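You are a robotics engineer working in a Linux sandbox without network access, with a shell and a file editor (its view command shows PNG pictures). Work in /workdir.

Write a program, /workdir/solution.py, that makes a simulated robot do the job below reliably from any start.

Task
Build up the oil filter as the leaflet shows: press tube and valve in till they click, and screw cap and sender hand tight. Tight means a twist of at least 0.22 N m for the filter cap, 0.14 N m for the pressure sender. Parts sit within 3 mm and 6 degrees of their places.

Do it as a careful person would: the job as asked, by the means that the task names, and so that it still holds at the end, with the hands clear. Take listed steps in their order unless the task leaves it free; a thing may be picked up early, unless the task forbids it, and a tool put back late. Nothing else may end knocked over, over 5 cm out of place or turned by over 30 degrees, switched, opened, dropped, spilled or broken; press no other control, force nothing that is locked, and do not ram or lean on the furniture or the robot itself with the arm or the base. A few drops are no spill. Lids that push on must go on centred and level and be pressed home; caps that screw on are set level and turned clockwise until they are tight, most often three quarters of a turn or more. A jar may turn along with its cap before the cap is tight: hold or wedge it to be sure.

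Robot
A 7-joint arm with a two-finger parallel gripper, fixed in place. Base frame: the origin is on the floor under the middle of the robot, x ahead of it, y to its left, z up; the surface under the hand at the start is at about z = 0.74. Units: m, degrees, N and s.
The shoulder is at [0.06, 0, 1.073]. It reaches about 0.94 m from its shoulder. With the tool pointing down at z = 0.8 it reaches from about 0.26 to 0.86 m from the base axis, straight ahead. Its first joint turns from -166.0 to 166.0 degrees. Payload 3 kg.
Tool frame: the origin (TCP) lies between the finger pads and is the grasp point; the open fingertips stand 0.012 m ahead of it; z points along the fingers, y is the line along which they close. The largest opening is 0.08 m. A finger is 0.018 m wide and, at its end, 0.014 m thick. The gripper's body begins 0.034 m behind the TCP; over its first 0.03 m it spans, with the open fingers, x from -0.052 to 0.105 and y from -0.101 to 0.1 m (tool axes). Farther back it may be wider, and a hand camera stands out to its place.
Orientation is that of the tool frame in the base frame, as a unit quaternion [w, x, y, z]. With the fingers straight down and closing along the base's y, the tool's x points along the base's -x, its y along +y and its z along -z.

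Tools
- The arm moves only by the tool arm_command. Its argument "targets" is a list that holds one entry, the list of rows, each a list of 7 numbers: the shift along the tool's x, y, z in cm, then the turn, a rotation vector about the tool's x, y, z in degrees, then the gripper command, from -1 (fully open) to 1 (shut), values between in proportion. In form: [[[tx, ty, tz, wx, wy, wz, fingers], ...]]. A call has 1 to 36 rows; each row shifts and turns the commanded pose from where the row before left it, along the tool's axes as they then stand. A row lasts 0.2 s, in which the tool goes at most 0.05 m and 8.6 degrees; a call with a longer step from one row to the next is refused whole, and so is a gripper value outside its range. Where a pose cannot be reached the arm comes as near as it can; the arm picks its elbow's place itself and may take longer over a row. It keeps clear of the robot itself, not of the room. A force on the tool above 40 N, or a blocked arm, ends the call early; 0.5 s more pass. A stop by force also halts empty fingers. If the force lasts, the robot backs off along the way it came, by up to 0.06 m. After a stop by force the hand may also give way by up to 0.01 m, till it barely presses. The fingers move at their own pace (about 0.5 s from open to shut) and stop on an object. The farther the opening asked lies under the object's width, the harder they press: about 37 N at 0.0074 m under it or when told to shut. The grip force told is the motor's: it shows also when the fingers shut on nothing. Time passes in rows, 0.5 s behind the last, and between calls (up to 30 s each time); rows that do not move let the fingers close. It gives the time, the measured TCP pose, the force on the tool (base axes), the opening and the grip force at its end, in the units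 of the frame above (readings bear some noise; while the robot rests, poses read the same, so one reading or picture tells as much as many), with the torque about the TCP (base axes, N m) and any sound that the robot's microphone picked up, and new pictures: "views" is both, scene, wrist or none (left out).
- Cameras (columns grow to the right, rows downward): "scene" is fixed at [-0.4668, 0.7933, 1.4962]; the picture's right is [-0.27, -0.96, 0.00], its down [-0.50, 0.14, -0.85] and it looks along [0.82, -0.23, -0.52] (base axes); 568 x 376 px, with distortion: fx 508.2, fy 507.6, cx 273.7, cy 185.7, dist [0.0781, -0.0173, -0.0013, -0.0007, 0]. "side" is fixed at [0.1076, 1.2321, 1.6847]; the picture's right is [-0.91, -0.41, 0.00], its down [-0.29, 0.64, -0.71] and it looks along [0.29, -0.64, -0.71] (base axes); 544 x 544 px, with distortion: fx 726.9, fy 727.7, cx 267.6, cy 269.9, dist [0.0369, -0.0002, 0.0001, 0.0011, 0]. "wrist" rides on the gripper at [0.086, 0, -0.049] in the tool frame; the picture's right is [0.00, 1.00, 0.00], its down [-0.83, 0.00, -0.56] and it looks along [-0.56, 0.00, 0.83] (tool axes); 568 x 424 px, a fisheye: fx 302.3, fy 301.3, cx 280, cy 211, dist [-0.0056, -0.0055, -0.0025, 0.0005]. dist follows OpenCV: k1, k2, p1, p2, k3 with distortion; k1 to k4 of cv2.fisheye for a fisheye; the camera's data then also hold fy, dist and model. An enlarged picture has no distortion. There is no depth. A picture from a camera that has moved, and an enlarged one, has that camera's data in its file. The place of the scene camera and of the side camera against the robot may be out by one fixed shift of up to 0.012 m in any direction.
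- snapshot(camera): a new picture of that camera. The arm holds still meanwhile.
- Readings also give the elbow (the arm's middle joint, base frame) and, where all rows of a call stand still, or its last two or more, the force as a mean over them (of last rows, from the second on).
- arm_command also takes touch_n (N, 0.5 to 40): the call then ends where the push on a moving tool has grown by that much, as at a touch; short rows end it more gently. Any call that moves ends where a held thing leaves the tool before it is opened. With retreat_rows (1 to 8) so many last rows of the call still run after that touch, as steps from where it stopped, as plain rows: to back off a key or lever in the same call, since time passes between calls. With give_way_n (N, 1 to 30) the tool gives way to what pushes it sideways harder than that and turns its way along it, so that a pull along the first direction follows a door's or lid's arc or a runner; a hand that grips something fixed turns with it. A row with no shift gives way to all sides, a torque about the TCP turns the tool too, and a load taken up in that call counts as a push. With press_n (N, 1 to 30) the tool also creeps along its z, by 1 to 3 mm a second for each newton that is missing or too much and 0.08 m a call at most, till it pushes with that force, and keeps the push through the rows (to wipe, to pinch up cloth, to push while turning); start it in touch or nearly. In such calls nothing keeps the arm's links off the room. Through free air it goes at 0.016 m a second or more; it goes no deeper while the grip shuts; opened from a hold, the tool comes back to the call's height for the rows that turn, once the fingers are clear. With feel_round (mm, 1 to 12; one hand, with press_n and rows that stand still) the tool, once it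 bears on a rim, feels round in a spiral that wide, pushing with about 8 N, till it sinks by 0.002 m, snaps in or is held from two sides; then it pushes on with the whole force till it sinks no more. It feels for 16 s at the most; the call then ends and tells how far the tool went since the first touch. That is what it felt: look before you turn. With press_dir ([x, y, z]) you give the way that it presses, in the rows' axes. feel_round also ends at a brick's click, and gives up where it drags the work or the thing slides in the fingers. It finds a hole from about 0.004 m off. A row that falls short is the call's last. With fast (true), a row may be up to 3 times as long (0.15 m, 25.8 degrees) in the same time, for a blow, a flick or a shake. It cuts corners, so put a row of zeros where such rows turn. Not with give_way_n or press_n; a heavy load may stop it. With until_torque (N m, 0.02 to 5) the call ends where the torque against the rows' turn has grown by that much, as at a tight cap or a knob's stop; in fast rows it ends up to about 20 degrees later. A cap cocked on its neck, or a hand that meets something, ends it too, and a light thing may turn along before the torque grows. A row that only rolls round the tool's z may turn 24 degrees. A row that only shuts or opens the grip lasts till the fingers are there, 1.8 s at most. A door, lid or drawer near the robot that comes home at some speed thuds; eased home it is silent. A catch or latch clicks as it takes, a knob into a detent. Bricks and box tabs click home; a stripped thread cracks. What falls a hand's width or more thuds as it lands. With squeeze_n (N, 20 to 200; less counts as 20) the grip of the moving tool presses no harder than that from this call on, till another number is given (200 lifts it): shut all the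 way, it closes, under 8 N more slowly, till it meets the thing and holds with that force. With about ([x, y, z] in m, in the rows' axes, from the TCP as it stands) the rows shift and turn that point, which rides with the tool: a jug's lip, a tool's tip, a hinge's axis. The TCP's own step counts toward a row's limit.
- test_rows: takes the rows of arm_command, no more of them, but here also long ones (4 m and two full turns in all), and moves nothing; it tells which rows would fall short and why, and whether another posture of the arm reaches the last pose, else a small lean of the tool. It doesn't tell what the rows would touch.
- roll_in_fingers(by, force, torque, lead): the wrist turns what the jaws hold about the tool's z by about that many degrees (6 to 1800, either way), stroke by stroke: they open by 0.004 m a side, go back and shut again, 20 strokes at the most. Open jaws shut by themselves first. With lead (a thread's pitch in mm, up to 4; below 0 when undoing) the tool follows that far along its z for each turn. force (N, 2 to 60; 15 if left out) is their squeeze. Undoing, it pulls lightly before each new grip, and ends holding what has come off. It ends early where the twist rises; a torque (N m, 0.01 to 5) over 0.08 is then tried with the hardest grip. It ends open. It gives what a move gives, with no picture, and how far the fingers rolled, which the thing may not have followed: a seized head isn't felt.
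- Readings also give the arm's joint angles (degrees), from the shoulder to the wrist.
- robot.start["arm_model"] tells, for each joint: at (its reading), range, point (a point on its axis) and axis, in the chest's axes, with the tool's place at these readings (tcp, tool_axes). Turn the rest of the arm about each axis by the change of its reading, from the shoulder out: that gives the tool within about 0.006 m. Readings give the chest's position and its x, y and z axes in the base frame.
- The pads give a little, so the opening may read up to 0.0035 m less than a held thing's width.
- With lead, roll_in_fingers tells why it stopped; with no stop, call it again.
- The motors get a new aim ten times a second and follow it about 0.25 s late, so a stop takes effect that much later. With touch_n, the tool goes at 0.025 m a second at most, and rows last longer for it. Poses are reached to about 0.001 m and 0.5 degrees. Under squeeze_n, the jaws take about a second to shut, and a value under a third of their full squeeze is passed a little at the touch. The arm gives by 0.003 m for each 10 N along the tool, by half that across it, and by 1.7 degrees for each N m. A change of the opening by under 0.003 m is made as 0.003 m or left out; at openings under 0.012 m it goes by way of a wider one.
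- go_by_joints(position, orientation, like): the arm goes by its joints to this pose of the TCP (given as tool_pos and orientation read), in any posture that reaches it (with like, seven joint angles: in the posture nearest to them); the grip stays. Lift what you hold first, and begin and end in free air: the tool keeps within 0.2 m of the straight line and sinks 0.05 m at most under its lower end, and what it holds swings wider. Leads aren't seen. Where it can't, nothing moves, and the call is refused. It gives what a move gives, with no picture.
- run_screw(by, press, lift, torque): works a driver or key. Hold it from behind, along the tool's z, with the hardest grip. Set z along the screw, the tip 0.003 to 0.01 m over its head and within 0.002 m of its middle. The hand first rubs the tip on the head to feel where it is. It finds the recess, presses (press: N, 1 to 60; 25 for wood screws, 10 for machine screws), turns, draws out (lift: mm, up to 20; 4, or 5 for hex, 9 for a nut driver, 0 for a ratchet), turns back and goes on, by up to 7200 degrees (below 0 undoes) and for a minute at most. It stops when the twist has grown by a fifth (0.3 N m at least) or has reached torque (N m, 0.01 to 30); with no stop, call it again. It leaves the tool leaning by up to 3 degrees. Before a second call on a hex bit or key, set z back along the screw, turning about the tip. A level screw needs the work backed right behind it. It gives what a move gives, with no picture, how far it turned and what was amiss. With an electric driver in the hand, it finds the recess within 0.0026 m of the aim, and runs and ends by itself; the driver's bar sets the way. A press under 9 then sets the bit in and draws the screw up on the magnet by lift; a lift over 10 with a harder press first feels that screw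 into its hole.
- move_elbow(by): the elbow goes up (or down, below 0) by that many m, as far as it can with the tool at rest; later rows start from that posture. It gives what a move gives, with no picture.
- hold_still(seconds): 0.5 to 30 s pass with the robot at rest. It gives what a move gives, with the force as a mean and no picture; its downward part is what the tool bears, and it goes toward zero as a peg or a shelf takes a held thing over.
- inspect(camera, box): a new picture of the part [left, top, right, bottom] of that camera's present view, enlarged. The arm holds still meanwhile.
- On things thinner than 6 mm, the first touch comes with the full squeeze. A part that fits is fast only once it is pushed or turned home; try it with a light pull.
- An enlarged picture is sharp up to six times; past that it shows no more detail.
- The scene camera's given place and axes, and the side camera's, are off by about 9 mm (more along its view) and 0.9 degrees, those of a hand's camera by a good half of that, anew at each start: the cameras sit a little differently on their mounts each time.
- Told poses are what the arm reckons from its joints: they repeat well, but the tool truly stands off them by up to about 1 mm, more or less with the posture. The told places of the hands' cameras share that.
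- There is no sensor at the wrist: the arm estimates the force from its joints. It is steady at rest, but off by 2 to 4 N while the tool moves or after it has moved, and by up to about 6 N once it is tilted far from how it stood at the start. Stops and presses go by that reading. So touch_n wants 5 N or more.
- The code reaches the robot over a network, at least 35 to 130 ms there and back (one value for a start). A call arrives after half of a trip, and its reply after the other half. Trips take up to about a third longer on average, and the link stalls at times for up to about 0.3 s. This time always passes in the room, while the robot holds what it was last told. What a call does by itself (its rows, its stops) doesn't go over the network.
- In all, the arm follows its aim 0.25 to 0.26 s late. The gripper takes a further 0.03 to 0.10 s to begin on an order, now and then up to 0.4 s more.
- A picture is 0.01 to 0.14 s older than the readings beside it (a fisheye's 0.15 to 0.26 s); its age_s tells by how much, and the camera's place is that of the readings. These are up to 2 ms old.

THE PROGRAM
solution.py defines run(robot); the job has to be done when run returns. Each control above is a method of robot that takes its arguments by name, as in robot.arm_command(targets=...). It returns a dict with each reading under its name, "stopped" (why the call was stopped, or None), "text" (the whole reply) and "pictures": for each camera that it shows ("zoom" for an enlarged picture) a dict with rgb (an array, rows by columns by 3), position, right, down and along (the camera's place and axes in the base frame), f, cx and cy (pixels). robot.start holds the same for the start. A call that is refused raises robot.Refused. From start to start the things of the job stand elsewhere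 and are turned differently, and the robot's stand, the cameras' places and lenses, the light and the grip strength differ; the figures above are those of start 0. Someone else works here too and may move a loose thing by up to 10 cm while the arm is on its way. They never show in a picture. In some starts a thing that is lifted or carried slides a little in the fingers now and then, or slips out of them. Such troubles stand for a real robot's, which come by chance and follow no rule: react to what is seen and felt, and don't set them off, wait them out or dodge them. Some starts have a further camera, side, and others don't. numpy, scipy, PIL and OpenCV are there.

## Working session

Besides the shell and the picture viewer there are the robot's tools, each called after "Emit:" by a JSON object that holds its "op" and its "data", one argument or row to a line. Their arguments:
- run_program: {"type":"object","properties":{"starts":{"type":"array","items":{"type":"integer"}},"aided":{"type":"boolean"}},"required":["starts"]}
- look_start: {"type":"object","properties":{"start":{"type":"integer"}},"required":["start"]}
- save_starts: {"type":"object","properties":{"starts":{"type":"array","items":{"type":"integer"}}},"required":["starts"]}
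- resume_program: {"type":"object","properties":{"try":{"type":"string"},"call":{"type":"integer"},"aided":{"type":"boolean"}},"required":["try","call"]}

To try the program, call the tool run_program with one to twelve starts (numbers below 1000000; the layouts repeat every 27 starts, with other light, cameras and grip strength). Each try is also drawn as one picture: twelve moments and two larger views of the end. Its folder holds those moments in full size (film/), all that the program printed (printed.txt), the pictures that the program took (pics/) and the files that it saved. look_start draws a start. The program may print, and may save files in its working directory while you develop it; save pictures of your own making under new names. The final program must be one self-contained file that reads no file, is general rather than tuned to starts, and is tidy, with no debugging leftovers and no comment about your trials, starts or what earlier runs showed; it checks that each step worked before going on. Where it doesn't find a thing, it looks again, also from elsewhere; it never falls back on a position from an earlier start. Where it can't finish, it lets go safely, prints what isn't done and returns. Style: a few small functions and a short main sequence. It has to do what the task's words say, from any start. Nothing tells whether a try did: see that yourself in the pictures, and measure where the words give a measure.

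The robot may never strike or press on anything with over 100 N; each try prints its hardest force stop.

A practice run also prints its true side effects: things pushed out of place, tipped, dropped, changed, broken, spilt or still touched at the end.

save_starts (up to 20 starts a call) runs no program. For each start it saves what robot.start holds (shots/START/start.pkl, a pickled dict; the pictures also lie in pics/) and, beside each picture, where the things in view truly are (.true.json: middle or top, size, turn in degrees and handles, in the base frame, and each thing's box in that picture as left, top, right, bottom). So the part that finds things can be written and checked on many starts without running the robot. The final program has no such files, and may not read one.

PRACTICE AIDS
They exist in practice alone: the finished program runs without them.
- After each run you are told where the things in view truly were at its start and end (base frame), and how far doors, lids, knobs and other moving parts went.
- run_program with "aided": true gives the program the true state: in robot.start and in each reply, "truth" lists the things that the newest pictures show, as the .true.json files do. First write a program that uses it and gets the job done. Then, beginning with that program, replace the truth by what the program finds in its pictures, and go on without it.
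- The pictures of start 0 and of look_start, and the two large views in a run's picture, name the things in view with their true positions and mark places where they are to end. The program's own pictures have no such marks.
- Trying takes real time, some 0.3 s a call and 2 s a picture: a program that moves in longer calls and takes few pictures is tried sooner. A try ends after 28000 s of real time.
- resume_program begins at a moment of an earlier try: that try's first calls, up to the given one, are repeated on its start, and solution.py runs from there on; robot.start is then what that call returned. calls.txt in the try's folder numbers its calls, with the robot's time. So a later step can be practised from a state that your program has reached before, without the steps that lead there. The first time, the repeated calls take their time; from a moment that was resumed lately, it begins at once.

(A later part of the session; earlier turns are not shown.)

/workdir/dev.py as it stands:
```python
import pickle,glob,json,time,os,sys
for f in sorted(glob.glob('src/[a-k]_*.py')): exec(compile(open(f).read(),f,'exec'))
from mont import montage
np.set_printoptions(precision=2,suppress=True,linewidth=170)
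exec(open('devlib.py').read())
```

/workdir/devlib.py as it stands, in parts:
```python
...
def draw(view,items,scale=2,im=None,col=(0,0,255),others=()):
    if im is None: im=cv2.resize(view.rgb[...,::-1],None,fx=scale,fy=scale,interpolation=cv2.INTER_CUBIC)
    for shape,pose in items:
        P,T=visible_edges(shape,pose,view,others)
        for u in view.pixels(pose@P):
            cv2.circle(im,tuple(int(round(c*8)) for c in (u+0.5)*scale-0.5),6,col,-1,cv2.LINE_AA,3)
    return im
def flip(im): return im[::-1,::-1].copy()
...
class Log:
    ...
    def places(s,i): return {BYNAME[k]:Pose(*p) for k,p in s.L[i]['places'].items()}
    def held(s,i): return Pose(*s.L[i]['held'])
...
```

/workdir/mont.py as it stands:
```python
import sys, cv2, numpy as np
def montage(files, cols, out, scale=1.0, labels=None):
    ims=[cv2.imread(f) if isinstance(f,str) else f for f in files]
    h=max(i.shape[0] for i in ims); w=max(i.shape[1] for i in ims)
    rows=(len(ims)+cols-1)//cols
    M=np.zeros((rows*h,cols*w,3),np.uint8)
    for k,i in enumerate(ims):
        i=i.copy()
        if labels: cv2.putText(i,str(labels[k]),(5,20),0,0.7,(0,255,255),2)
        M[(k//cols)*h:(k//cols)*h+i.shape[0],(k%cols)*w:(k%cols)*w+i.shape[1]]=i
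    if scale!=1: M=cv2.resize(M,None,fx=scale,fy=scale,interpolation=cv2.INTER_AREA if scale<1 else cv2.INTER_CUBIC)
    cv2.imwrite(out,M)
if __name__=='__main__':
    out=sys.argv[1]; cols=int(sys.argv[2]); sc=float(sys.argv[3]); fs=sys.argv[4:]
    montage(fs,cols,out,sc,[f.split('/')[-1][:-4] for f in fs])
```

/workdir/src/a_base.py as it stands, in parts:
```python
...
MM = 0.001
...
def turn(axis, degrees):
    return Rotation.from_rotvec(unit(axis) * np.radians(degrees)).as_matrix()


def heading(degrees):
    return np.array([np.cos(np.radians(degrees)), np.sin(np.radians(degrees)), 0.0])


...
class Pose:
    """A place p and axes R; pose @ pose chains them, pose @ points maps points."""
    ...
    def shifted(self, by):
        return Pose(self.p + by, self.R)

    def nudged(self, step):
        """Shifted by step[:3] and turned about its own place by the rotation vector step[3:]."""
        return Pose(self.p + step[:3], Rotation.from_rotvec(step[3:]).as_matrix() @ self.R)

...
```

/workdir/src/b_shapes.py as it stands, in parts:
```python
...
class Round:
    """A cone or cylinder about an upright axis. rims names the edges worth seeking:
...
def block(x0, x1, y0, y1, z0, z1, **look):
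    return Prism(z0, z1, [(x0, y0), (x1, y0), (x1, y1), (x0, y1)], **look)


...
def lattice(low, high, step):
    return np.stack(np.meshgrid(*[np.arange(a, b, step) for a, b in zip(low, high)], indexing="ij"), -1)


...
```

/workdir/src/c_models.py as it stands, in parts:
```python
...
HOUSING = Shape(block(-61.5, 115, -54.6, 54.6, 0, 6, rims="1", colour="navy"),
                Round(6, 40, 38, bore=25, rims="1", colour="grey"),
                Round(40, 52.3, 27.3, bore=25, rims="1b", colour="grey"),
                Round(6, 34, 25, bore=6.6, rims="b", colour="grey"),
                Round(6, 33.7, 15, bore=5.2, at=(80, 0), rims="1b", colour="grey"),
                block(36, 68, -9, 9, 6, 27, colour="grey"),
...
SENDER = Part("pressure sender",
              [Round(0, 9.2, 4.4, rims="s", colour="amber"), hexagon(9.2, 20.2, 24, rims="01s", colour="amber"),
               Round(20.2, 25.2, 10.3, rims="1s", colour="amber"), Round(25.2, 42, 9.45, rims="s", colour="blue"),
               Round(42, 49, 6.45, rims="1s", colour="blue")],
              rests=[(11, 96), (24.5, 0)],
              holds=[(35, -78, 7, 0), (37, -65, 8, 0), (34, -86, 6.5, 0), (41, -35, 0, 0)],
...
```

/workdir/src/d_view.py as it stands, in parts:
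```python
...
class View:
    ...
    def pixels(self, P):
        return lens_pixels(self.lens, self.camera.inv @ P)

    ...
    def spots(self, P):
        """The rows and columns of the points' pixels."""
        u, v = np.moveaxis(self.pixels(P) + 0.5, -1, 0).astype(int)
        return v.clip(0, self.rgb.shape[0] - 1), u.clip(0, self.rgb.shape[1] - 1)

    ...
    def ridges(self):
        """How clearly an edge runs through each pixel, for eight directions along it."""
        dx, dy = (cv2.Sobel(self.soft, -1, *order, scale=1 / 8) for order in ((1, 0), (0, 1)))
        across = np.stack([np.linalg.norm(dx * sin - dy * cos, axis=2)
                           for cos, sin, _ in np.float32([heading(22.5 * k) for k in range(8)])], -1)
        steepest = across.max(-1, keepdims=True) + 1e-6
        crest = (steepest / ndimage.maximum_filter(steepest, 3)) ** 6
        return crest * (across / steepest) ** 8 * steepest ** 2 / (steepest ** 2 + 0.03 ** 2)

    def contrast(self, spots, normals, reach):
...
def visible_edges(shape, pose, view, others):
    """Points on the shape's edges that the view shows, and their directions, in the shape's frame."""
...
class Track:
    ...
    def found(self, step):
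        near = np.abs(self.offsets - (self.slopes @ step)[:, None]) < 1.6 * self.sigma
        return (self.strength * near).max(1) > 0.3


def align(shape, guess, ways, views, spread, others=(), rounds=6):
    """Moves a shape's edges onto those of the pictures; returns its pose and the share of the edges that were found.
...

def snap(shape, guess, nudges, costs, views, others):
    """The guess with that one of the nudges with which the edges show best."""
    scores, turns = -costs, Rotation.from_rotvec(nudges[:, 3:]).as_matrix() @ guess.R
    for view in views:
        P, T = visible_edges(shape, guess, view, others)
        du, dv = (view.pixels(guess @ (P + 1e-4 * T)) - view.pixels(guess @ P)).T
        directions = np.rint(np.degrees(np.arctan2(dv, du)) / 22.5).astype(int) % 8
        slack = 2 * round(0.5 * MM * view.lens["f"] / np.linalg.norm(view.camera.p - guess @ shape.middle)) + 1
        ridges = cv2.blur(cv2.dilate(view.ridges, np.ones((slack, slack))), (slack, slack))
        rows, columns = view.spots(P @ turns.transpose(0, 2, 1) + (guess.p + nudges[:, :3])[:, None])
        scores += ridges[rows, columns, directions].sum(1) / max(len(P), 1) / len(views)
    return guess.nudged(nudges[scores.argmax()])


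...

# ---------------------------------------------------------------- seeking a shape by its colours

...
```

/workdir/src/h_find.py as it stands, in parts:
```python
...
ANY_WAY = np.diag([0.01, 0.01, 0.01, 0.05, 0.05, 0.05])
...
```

```bash
cd /workdir && python - <<'E'
p='src/d_view.py'; s=open(p).read()
a=s.index('def snap('); b=s.index('# ---------------------------------------------------------------- seeking a shape by its colours')
s=s[:a]+'''def edge_scores(shape, guess, nudges, views, others, slack):
    """How well the shape's edges show, give or take the slack (m), with each of the nudges."""
    scores, turns = 0, Rotation.from_rotvec(nudges[:, 3:]).as_matrix() @ guess.R
    for view in views:
        P, T = visible_edges(shape, guess, view, others)
        du, dv = (view.pixels(guess @ (P + 1e-4 * T)) - view.pixels(guess @ P)).T
        directions = np.rint(np.degrees(np.arctan2(dv, du)) / 22.5).astype(int) % 8
        window = (2 * round(slack * view.lens["f"] / np.linalg.norm(view.camera.p - guess @ shape.middle)) + 1,) * 2
        ridges = cv2.blur(cv2.dilate(view.ridges, np.ones(window)), window)
        rows, columns = view.spots(P @ turns.transpose(0, 2, 1) + (guess.p + nudges[:, :3])[:, None])
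        scores = scores + ridges[rows, columns, directions].sum(1) / max(len(P), 1) / len(views)
    return scores


def fit(part, guess, pivot, reach, views, others, give=(0.4,) * 6):
    """The part's pose in the views, and the share of its edges that were found. It is sought up to reach off the
    guess, in mm along the pivot's axes and in degrees about them, and then refined with that much give."""
    shifts, turns = pivot.R.T * MM, pivot.R.T * np.radians(1)
    ways = np.block([[shifts, 0 * shifts], [np.cross(turns, guess.p - pivot.p), turns]])
    lever = np.linalg.norm(guess @ part.outline - pivot.p, axis=1).max()
    units = np.repeat([1, np.degrees(MM / lever)], 3)
    counts, spans = np.zeros((1, 6)), np.ceil(reach / units) // 2
    for stride in (2, 1):
        counts = np.unique((counts[:, None] + stride * lattice(-spans, spans + 1, 1).reshape(-1, 6)).reshape(-1, 6), axis=0)
        scores = edge_scores(part, guess, counts * units @ ways, views, others, 0.5 * stride * MM)
        counts, spans = counts[np.argsort(0.008 * np.linalg.norm(counts, axis=1) - scores)[:12]], np.sign(reach)
    pose = guess.nudged(counts[0] * units @ ways)
    ways = np.vstack([ways * np.array(give)[:, None], np.r_[0, 0, 0, 0.1 * pose.z]])
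    return max((align(part, pose @ Pose(R=turn(Z, spin)), ways, views, 0.6 * MM, others, 3) for spin in part.spins),
               key=lambda found: found[1])


'''+s[b:]
s=s.replace('''        across = np.stack([np.linalg.norm(dx * sin - dy * cos, axis=2)
                           for cos, sin, _ in np.float32([heading(22.5 * k) for k in range(8)])], -1)
        steepest = across.max(-1, keepdims=True) + 1e-6
        crest = (steepest / ndimage.maximum_filter(steepest, 3)) ** 6
        return crest * (across / steepest) ** 8 * steepest ** 2 / (steepest ** 2 + 0.03 ** 2)
''','''        cos, sin, _ = np.float32([heading(22.5 * k) for k in range(8)]).T
        across = np.dstack([(dx * dx).sum(2), (dx * dy).sum(2), (dy * dy).sum(2)]) @ [sin ** 2, -2 * sin * cos, cos ** 2]
        steepest = across.max(-1) + 1e-9
        crest = (steepest / cv2.dilate(steepest, np.ones((3, 3)))) ** 3 * steepest / (steepest + 0.03 ** 2)
        return crest[..., None] * np.square(np.square(across / steepest[..., None]))
''')
open(p,'w').write(s)
p='src/c_models.py'; s=open(p).read()
s=s.replace('''                Round(40, 52.3, 27.3, bore=25, rims="1b", colour="grey"),
''','''                Round(40, 52.3, 27.3, bore=25, rims="1b", colour="grey"),
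                Round(52.3, 54, 27.3, 26, bore=25, colour="grey"),
''')
open(p,'w').write(s)
E
cat > q6.py <<'E'
exec(open('dev.py').read())
L=Log('037_start0'); ims=[]
for i in (3,5):
    v=L.view(i,Pose(*L.L[8]['mount']).nudged(np.r_[0,0,0.002,0,0,0])); H=L.places(8)[HOUSING].shifted(-0.0019*Z)
    p,s=align(HOUSING,H,ANY_WAY,[v],MM); print(s,(p.p-H.p)*1e3)
    u=(v.pixels(p@(0.05*Z))*3).astype(int)
    ims.append(flip(draw(v,[(HOUSING,p)],3)[u[1]-300:u[1]+300,u[0]-330:u[0]+330]))
L=Log('037_start4'); v=L.view(101); p=v.tool@L.held(101); u=(v.pixels(p@(0.04*Z))*3).astype(int)
ims.append(flip(draw(v,[(SENDER,p)],3)[u[1]-300:u[1]+300,u[0]-300:u[0]+300]))
montage(ims,3,'v/a.png')
E
python q6.py
```

```text
0.903755868544601 [ 0.13 -0.02  0.07]
0.9275653923541247 [-0.54 -0.23 -0.73]
```

View /workdir/v/a.png

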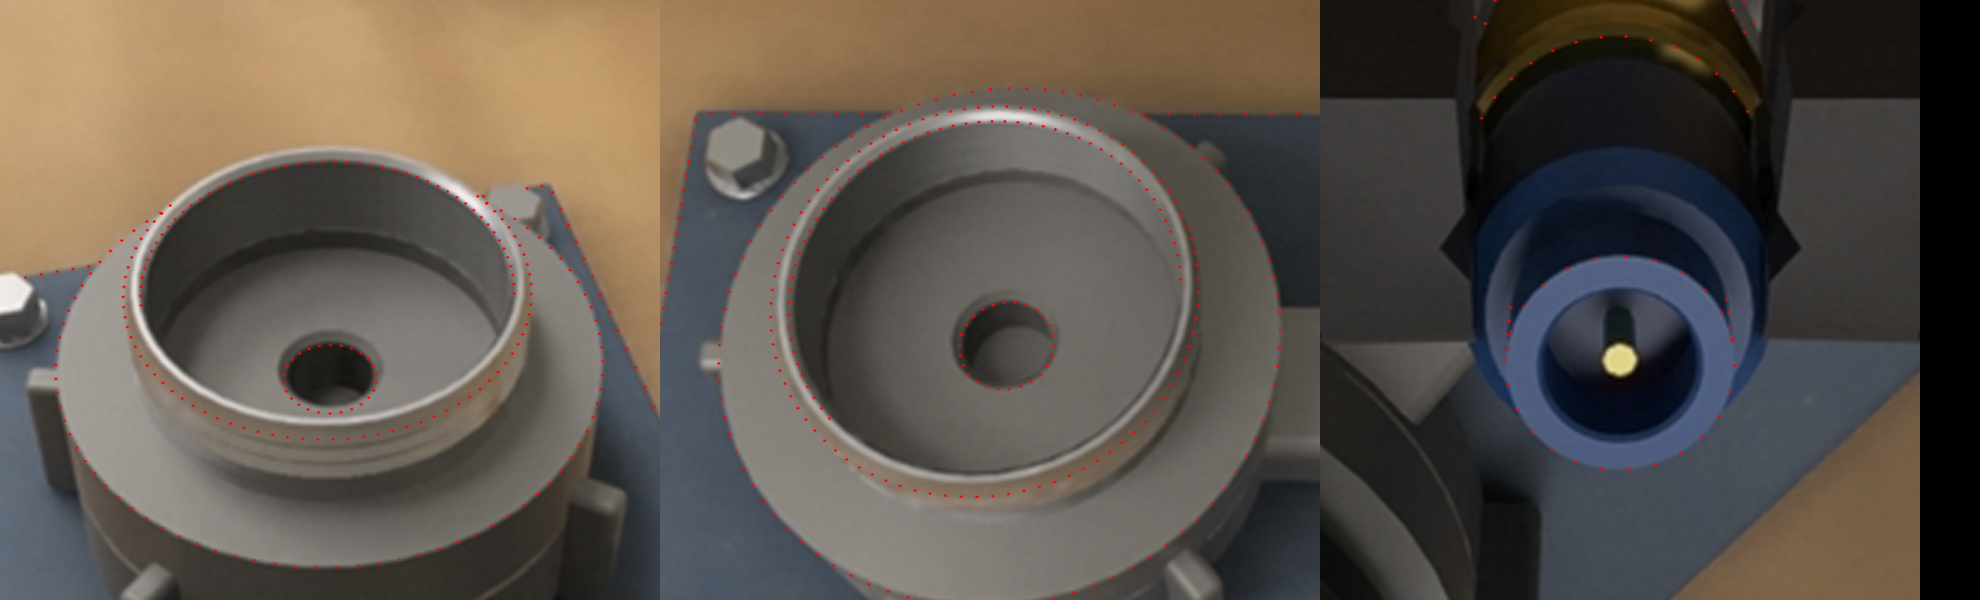

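```bash
cd /workdir && wc -l src/*.py dbg.py && cat src/a_base.py src/b_shapes.py src/c_models.py
```

```text
  149 src/a_base.py
  140 src/b_shapes.py
   86 src/c_models.py
  253 src/d_view.py
   90 src/f_arm.py
  141 src/g_move.py
  220 src/h_find.py
  165 src/i_carry.py
  245 src/j_job.py
   51 dbg.py
 1540 total
from contextlib import suppress
from functools import cached_property, lru_cache
from itertools import product

import cv2
import numpy as np
from scipy import ndimage
from scipy.optimize import least_squares
from scipy.spatial import ConvexHull
from scipy.spatial.transform import Rotation

MM = 0.001
X, Y, Z = np.eye(3)


class Trouble(Exception):
    """A step did not work out."""


class NoWay(Trouble):
    """The arm cannot get where it is wanted; it has not moved."""


class NotSeen(Trouble):
    def __init__(self, name):
        super().__init__(name + " was not found")


# ---------------------------------------------------------------- geometry

def unit(v):
    v = np.asarray(v, float)
    return v / np.linalg.norm(v, axis=-1, keepdims=True)


def turn(axis, degrees):
    return Rotation.from_rotvec(unit(axis) * np.radians(degrees)).as_matrix()


def heading(degrees):
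    return np.array([np.cos(np.radians(degrees)), np.sin(np.radians(degrees)), 0.0])


def bearing(v):
    return float(np.degrees(np.arctan2(v[1], v[0])))


def angle_between(a, b):
    return float(np.degrees(np.arccos(np.clip(unit(a) @ unit(b), -1, 1))))


def frame(z, x):
    """The axes whose third is z and whose first is as near to x as can be."""
    z = unit(z)
    x = unit(x - z * (z @ x))
    return np.column_stack([x, np.cross(z, x), z])


class Pose:
    """A place p and axes R; pose @ pose chains them, pose @ points maps points."""

    def __init__(self, p=(0, 0, 0), R=np.eye(3)):
        self.p, self.R = np.array(p, float), np.array(R, float)

    def __matmul__(self, other):
        if isinstance(other, Pose):
            return Pose(self.p + self.R @ other.p, self.R @ other.R)
        return np.asarray(other) @ self.R.T + self.p

    @property
    def inv(self):
        return Pose(-self.R.T @ self.p, self.R.T)

    @property
    def z(self):
        return self.R[:, 2]

    def shifted(self, by):
        return Pose(self.p + by, self.R)

    def nudged(self, step):
        """Shifted by step[:3] and turned about its own place by the rotation vector step[3:]."""
        return Pose(self.p + step[:3], Rotation.from_rotvec(step[3:]).as_matrix() @ self.R)

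    def step_to(self, other):
        return np.r_[other.p - self.p, Rotation.from_matrix(other.R @ self.R.T).as_rotvec()]


def hand_axes(yaw, tilt=0.0):
    """Fingers down with the camera facing along yaw, then tipped forward by tilt."""
    return turn(Z, yaw) @ turn(Y, -tilt) @ np.diag([-1.0, 1.0, -1.0])


# ---------------------------------------------------------------- kinematics

class Kinematics:
    def __init__(self, start):
        model, chest = start["arm_model"], np.array(start["chest position"])
        self.zero = np.radians(model["at"])
        self.low, self.high = np.radians(model["range"]).T
        self.points, self.axes = np.array(model["point"]) + chest, unit(model["axis"])
        tool_axes = Rotation.from_matrix(np.array(model["tool_axes"]).T).as_matrix()
        self.tool = Pose(np.array(model["tcp"]) + chest, tool_axes)
        self.shoulder = self.points[1]

    def chain(self, q):
        """The tool's pose, and a point and the axis of each joint."""
        turns = Rotation.from_rotvec(self.axes * (q - self.zero)[:, None]).as_matrix()
        link, points, axes = Pose(), [], []
        for point, axis, R in zip(self.points, self.axes, turns):
            points.append(link @ point)
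            axes.append(link.R @ axis)
            link = link @ Pose(point - R @ point, R)
        return link @ self.tool, np.array(points), np.array(axes)

    def margin(self, q):
        """Degrees left to the nearest joint limit."""
        return float(np.degrees(np.minimum(q - self.low, self.high - q).min()))

    def solve(self, goal, q, ease=True):
        """Joint angles near q that reach the goal, or None; ease lets them drift off their limits."""
        weights = np.r_[1, 1, 1, 0.3, 0.3, 0.3]
        for i in range(60):
            tool, points, axes = self.chain(q)
            error = tool.step_to(goal) * weights
            if np.linalg.norm(error) < 2e-4 and (i > 14 or not ease):
                return q
            J = np.vstack([np.cross(axes, tool.p - points).T, axes.T]) * weights[:, None]
            inverse = J.T @ np.linalg.inv(J @ J.T + 1e-4 * np.eye(6))
            step = inverse @ error
            if ease and i < 14:
                push = np.maximum(0, self.low + 0.6 - q) - np.maximum(0, q - self.high + 0.6)
                push[[2, 4]] -= q[[2, 4]] * [0.25, 0.05]
                step += push - inverse @ (J @ push)
            q = np.clip(q + step * min(1, 0.4 / np.abs(step).max()), self.low, self.high)
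        return None

    def posture(self, goal):
        """An elbow-up posture for the goal, or None."""
        wrist = goal.p - 0.2 * goal.z - self.shoulder
        if np.linalg.norm(wrist) > 0.8:
            return None
        q = np.radians([bearing(wrist), 15, 0, 115, 0, 50, 0])
        tool = self.chain(q)[0]
        upright = Rotation.align_vectors([tool.z], [goal.z])[0].as_matrix()
        offset = tool.R.T @ upright @ goal.R[:, 0]
        middle = (self.low[6] + self.high[6]) / 2
        q[6] = (np.arctan2(offset[1], offset[0]) - middle + np.pi) % (2 * np.pi) - np.pi + middle
        return self.solve(goal, np.clip(q, self.low, self.high))


# ---------------------------------------------------------------- shapes (given in mm, kept in m)

class Round:
    """A cone or cylinder about an upright axis. rims names the edges worth seeking:
    0 its foot, 1 its top, s its sides, b the mouth of its bore."""

    def __init__(self, z0, z1, r0, r1=None, bore=0.0, at=(0, 0), rims="", colour=None):
        self.z0, self.z1, self.r0, self.bore = z0 * MM, z1 * MM, r0 * MM, bore * MM
        self.r1 = self.r0 if r1 is None else r1 * MM
        self.at, self.rims, self.colour = np.array([*at, 0]) * MM, rims, colour
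        self.outline = np.vstack([circle(self.at + self.z0 * Z, self.r0)[0], circle(self.at + self.z1 * Z, self.r1)[0]])

    def distance(self, P):
        """About how far the points lie outside (below 0: inside)."""
        r, z = np.hypot(P[..., 0] - self.at[0], P[..., 1] - self.at[1]), P[..., 2]
        side = r - np.interp(z, [self.z0, self.z1], [self.r0, self.r1])
        if self.bore:
            side = np.maximum(side, self.bore - r)
        return outside(side, np.maximum(self.z0 - z, z - self.z1))

    def edges(self, eye):
        """Points on the edges as seen from the eye, and the edges' directions there."""
        circles = {"0": (self.r0, self.z0), "1": (self.r1, self.z1), "b": (self.bore, self.z1)}
        found = [circle(self.at + z * Z, r) for key, (r, z) in circles.items() if key in self.rims]
        to_eye = eye - self.at
        slope = (self.r1 - self.r0) / (self.z1 - self.z0)
        cosine = (self.r0 + slope * (to_eye[2] - self.z0)) / np.hypot(*to_eye[:2])
        if "s" in self.rims and abs(cosine) < 1:
            for sign in (-1, 1):
                out = heading(bearing(to_eye) + sign * np.degrees(np.arccos(cosine)))
                found.append(line(self.at + self.z0 * Z + self.r0 * out, self.at + self.z1 * Z + self.r1 * out))
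        return found


class Prism:
    """An upright prism on convex corners that run anticlockwise."""

    def __init__(self, z0, z1, corners, rims="", colour=None):
        self.z0, self.z1, self.rims, self.colour = z0 * MM, z1 * MM, rims, colour
        self.corners = np.c_[np.array(corners) * MM, np.zeros(len(corners))]
        self.normals = unit(np.cross(np.roll(self.corners, -1, 0) - self.corners, Z))
        self.offsets = (self.normals * self.corners).sum(1, keepdims=True)
        self.outline = np.vstack([self.corners + self.z0 * Z, self.corners + self.z1 * Z])

    def distance(self, P):
        side = (self.normals @ P.T - self.offsets).max(0)
        return outside(side, np.maximum(self.z0 - P[..., 2], P[..., 2] - self.z1))

    def edges(self, eye):
        found = []
        for a, b in zip(self.corners, np.roll(self.corners, -1, 0)):
            ends = {"0": (a + self.z0 * Z, b + self.z0 * Z), "1": (a + self.z1 * Z, b + self.z1 * Z),
                    "s": (a + self.z0 * Z, a + self.z1 * Z)}
            found += [line(*ends[key]) for key in self.rims]
        return found


class Hoop:
    """A level ring of round cord that lies on z = 0."""

    def __init__(self, radius, cord, colour):
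        self.radius, self.cord, self.colour = radius * MM, cord * MM, colour
        self.outline = Round(0, 2 * cord, radius + cord).outline

    def distance(self, P):
        return np.hypot(np.hypot(P[..., 0], P[..., 1]) - self.radius, P[..., 2] - self.cord) - self.cord

    def edges(self, eye):
        P, T = circle(self.cord * Z, self.radius)
        return [(P + side * self.cord * unit(np.cross(T, eye - P)), T) for side in (-1, 1)]


def outside(side, end):
    return np.hypot(np.maximum(side, 0), np.maximum(end, 0)) + np.minimum(np.maximum(side, end), 0)


def block(x0, x1, y0, y1, z0, z1, **look):
    return Prism(z0, z1, [(x0, y0), (x1, y0), (x1, y1), (x0, y1)], **look)


def hexagon(z0, z1, across_flats, **look):
    return Prism(z0, z1, [heading(30 + 60 * k)[:2] * across_flats / np.sqrt(3) for k in range(6)], **look)


def circle(centre, radius):
    a = np.linspace(0, 2 * np.pi, int(np.clip(radius / MM * 4, 24, 90)), endpoint=False)
    cos, sin = np.cos(a), np.sin(a)
    return centre + radius * np.array([cos, sin, 0 * a]).T, np.array([-sin, cos, 0 * a]).T


def line(a, b):
    count = int(np.clip(np.linalg.norm(b - a) / (1.5 * MM), 1, 40))
    share = (np.arange(count)[:, None] + 0.5) / count
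    return a + share * (b - a), np.tile(unit(b - a), (count, 1))


def lattice(low, high, step):
    return np.stack(np.meshgrid(*[np.arange(a, b, step) for a, b in zip(low, high)], indexing="ij"), -1)


class Shape:
    """A thing made of such pieces."""

    def __init__(self, *pieces):
        self.pieces = pieces
        self.outline = np.vstack([piece.outline for piece in pieces])
        self.middle = (self.outline.min(0) + self.outline.max(0)) / 2
        self.radius = np.linalg.norm(self.outline - self.middle, axis=1).max()

    def distance(self, P):
        return np.min([piece.distance(P) for piece in self.pieces], axis=0)

    def trace(self, P, rays, steps=16):
        """Follows the rays from the points: where each comes nearest to the shape, and how near."""
        nearest, gap = P, np.full(len(P), np.inf)
        for _ in range(steps):
            d = self.distance(P)
            nearest, gap = np.where(((d < gap) & (gap > 0))[:, None], P, nearest), np.minimum(d, gap)
            P = P + rays * (np.maximum(d, 0) + 0.5 * MM)[:, None]
        return nearest, gap

    def hides(self, P, eye):
        rays = unit(eye - P)
        hidden = np.linalg.norm(np.cross(self.middle - P, rays), axis=1) < self.radius
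        if hidden.any():
            hidden[hidden] = self.trace(P[hidden] + 0.8 * MM * rays[hidden], rays[hidden])[1] < -0.05 * MM
        return hidden

    @cached_property
    def skin(self):
        """Points all over the surface."""
        step = max(3 * MM, self.radius / 25)
        P = lattice(self.outline.min(0) - step / 2, self.outline.max(0) + step, step).reshape(-1, 3)
        P = P[np.abs(self.distance(P)) < 0.6 * step]
        for _ in range(2):
            slope = np.column_stack([self.distance(P + e) - self.distance(P - e) for e in np.eye(3) * 1e-4])
            P = P - unit(slope + 1e-12) * self.distance(P)[:, None]
        return np.vstack([P, self.outline])


# ---------------------------------------------------------------- the things of the job

class Part(Shape):
    """A loose part, with its origin at its lower end. Lengths are given in mm and kept in m.

    rests: the ways it may lie, as the height of its middle and the tilt of its axis;
    holds: the ways to take it, as the height of the grip on it, the tilt of the hand, and the grip's offset in x and y;
    width and squeeze: of that grip;
    seat: where it belongs, as x and z on the housing;
    mouth: how high its lower end is where it begins to go on or in, and sits: how high at the most once it has.
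    """

    def __init__(self, name, pieces, rests, holds, width, squeeze, seat, mouth, sits):
        super().__init__(*pieces)
        self.name, self.width, self.squeeze = name, width * MM, squeeze
        self.rests = [Pose(height * MM * Z, turn(Y, tilt)) @ Pose(-self.middle) for height, tilt in rests]
        self.holds = [Pose(np.array([x, y, height]) * MM, hand_axes(0, tilt)) for height, tilt, x, y in holds]
        self.seat, self.mouth, self.sits = np.array([seat[0], 0, seat[1]]) * MM, mouth * MM, sits * MM
        self.opening = min(OPEN, self.width * 1.1 + 8 * MM)
        self.spins = range(0, 60, 10) if any(isinstance(piece, Prism) for piece in pieces) else [0]


OPEN = 0.08
HOUSING = Shape(block(-61.5, 115, -54.6, 54.6, 0, 6, rims="1", colour="navy"),
                Round(6, 40, 38, bore=25, rims="1", colour="grey"),
                Round(40, 52.3, 27.3, bore=25, rims="1b", colour="grey"),
                Round(52.3, 54, 27.3, 26, bore=25, colour="grey"),
                Round(6, 34, 25, bore=6.6, rims="b", colour="grey"),
                Round(6, 33.7, 15, bore=5.2, at=(80, 0), rims="1b", colour="grey"),
                block(36, 68, -9, 9, 6, 27, colour="grey"),
                *[Round(6, 28, 3.5, at=42 * heading(rib)[:2], colour="grey") for rib in (-110, -50, 50, 110, 180)],
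                *[Round(6, 12, 6, at=bolt, colour="grey") for bolt in product((-50, 104.5), (-43.5, 43.5))])
BOARD = Shape(block(-40, 118, -45, 45, 0, 16, rims="01s"),
              block(-30, 30, 16.2, 21.6, 16, 24, rims="1"), block(-30, 30, -21.6, -16.2, 16, 24, rims="1"),
              Round(15.9, 16.01, 5.3, at=(58, 0), rims="1"), Round(15.9, 16.01, 4.7, at=(98, -24), rims="1"))
TUBE = Part("centre tube",
            [Round(0, 10, 5.5, rims="0s", colour="cream"), Round(10, 72.5, 8.9, bore=4.5, rims="0sb", colour="cream"),
             Round(72.5, 74, 9, 7.7, bore=5.7, rims="1", colour="cream")],
            rests=[(42.5, 0), (9, 90)],
            holds=[(54, 0, 0, 0), (56, 20, 0, 0), (56, -20, 0, 0), (58, 35, 0, 0), (52, -75, 7.5, 0), (54, -55, 8, 0)],
            width=18, squeeze=200, seat=(0, 26), mouth=34, sits=32)
ELEMENT = Part("filter element",
               [Round(0, 3, 22.8, bore=10, rims="0", colour="black"), Round(3, 59, 22.4, bore=10, rims="s", colour="amber"),
                Round(59, 62, 22.8, bore=10.5, rims="01s", colour="black")],
               rests=[(31, 0), (22.8, 90)],
               holds=[(54, 0, 0, 0), (54, 20, 0, 0), (54, -20, 0, 0), (54, 35, 0, 0), (42, -70, 2, 0), (48, -50, 3, 0)],
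               width=45.6, squeeze=20, seat=(0, 36), mouth=100, sits=39)
VALVE = Part("bypass valve",
             [Round(0, 10, 4.1, rims="0s", colour="amber"), Round(10, 11.5, 11, rims="0", colour="amber"),
              Round(11.5, 19.5, 10.3, colour="cream"), Round(19.5, 20.5, 11, rims="0", colour="amber"),
              Round(20.5, 21, 11, 10.5, rims="1", colour="amber")],
             rests=[(10.7, 0), (11, 90)],
             holds=[(22, 0, 0, 0), (24, 20, 0, 0), (24, -20, 0, 0), (24, 35, 0, 0), (21, -75, 6, 0), (23, -55, 7, 0)],
             width=22, squeeze=200, seat=(0, 91), mouth=100, sits=97)
RING = Part("sealing ring", [Hoop(30, 2, colour="green")],
            rests=[(26, 0), (2, 0)],
            holds=[(height, tilt, 0, y) for height, tilt in ((11, 0), (12, 20), (12.7, 0)) for y in (30, -30)],
            width=4, squeeze=20, seat=(0, 40), mouth=102, sits=42)
CAP = Part("filter cap",
           [Round(0, 8.5, 33.2, bore=28, rims="01s", colour="black"), Round(8.5, 66, 32.3, bore=28, rims="s", colour="black"),
            Round(66, 72, 32.3, 30.5, colour="black"), Round(72, 77, 30.5, 25.8, rims="1", colour="black"),
            hexagon(77, 93, 27, rims="01s", colour="black")],
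           rests=[(33, 90), (46.5, 0)],
           holds=[(66, 0, 0, 0), (50, -70, 6, 0), (44, -85, 5, 0), (58, -55, 6, 0), (62, -40, 5, 0)],
           width=67, squeeze=200, seat=(0, 45), mouth=54, sits=56)
SENDER = Part("pressure sender",
              [Round(0, 9.2, 4.4, rims="s", colour="amber"), hexagon(9.2, 20.2, 24, rims="01s", colour="amber"),
               Round(20.2, 25.2, 10.3, rims="1s", colour="amber"), Round(25.2, 42, 9.45, rims="s", colour="blue"),
               Round(42, 49, 6.45, rims="1s", colour="blue")],
              rests=[(11, 96), (24.5, 0)],
              holds=[(35, -78, 7, 0), (37, -65, 8, 0), (34, -86, 6.5, 0), (41, -35, 0, 0)],
              width=18.9, squeeze=200, seat=(80, 25), mouth=33.7, sits=32.8)
PARTS = [TUBE, ELEMENT, VALVE, RING, CAP, SENDER]

PALM = Shape(block(-19, 19, -101, 101, -45, -34), block(-24, 24, -101, 101, -60, -45), block(-32, 32, -101, 101, -105, -60),
             block(-52, -19, -15, 15, -82, -45), block(74, 114, -14, 14, -82, -41), block(30, 55, -8, 8, -105, -75),
             block(55, 80, -8, 8, -92, -60), block(-27, 27, -88, 0, -140, -108), Round(-270, -105, 48))


@lru_cache(maxsize=None)
def fingers(opening):
    half = opening / 2 / MM
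    return Shape(*[block(-9, 9, *sorted([side * (half + a), side * (half + b)]), z0, z1)
                   for side in (-1, 1) for a, b, z0, z1 in ((0, 14, -8, 12), (3, 20, -17, -8), (8, 28, -36, -17))])
```

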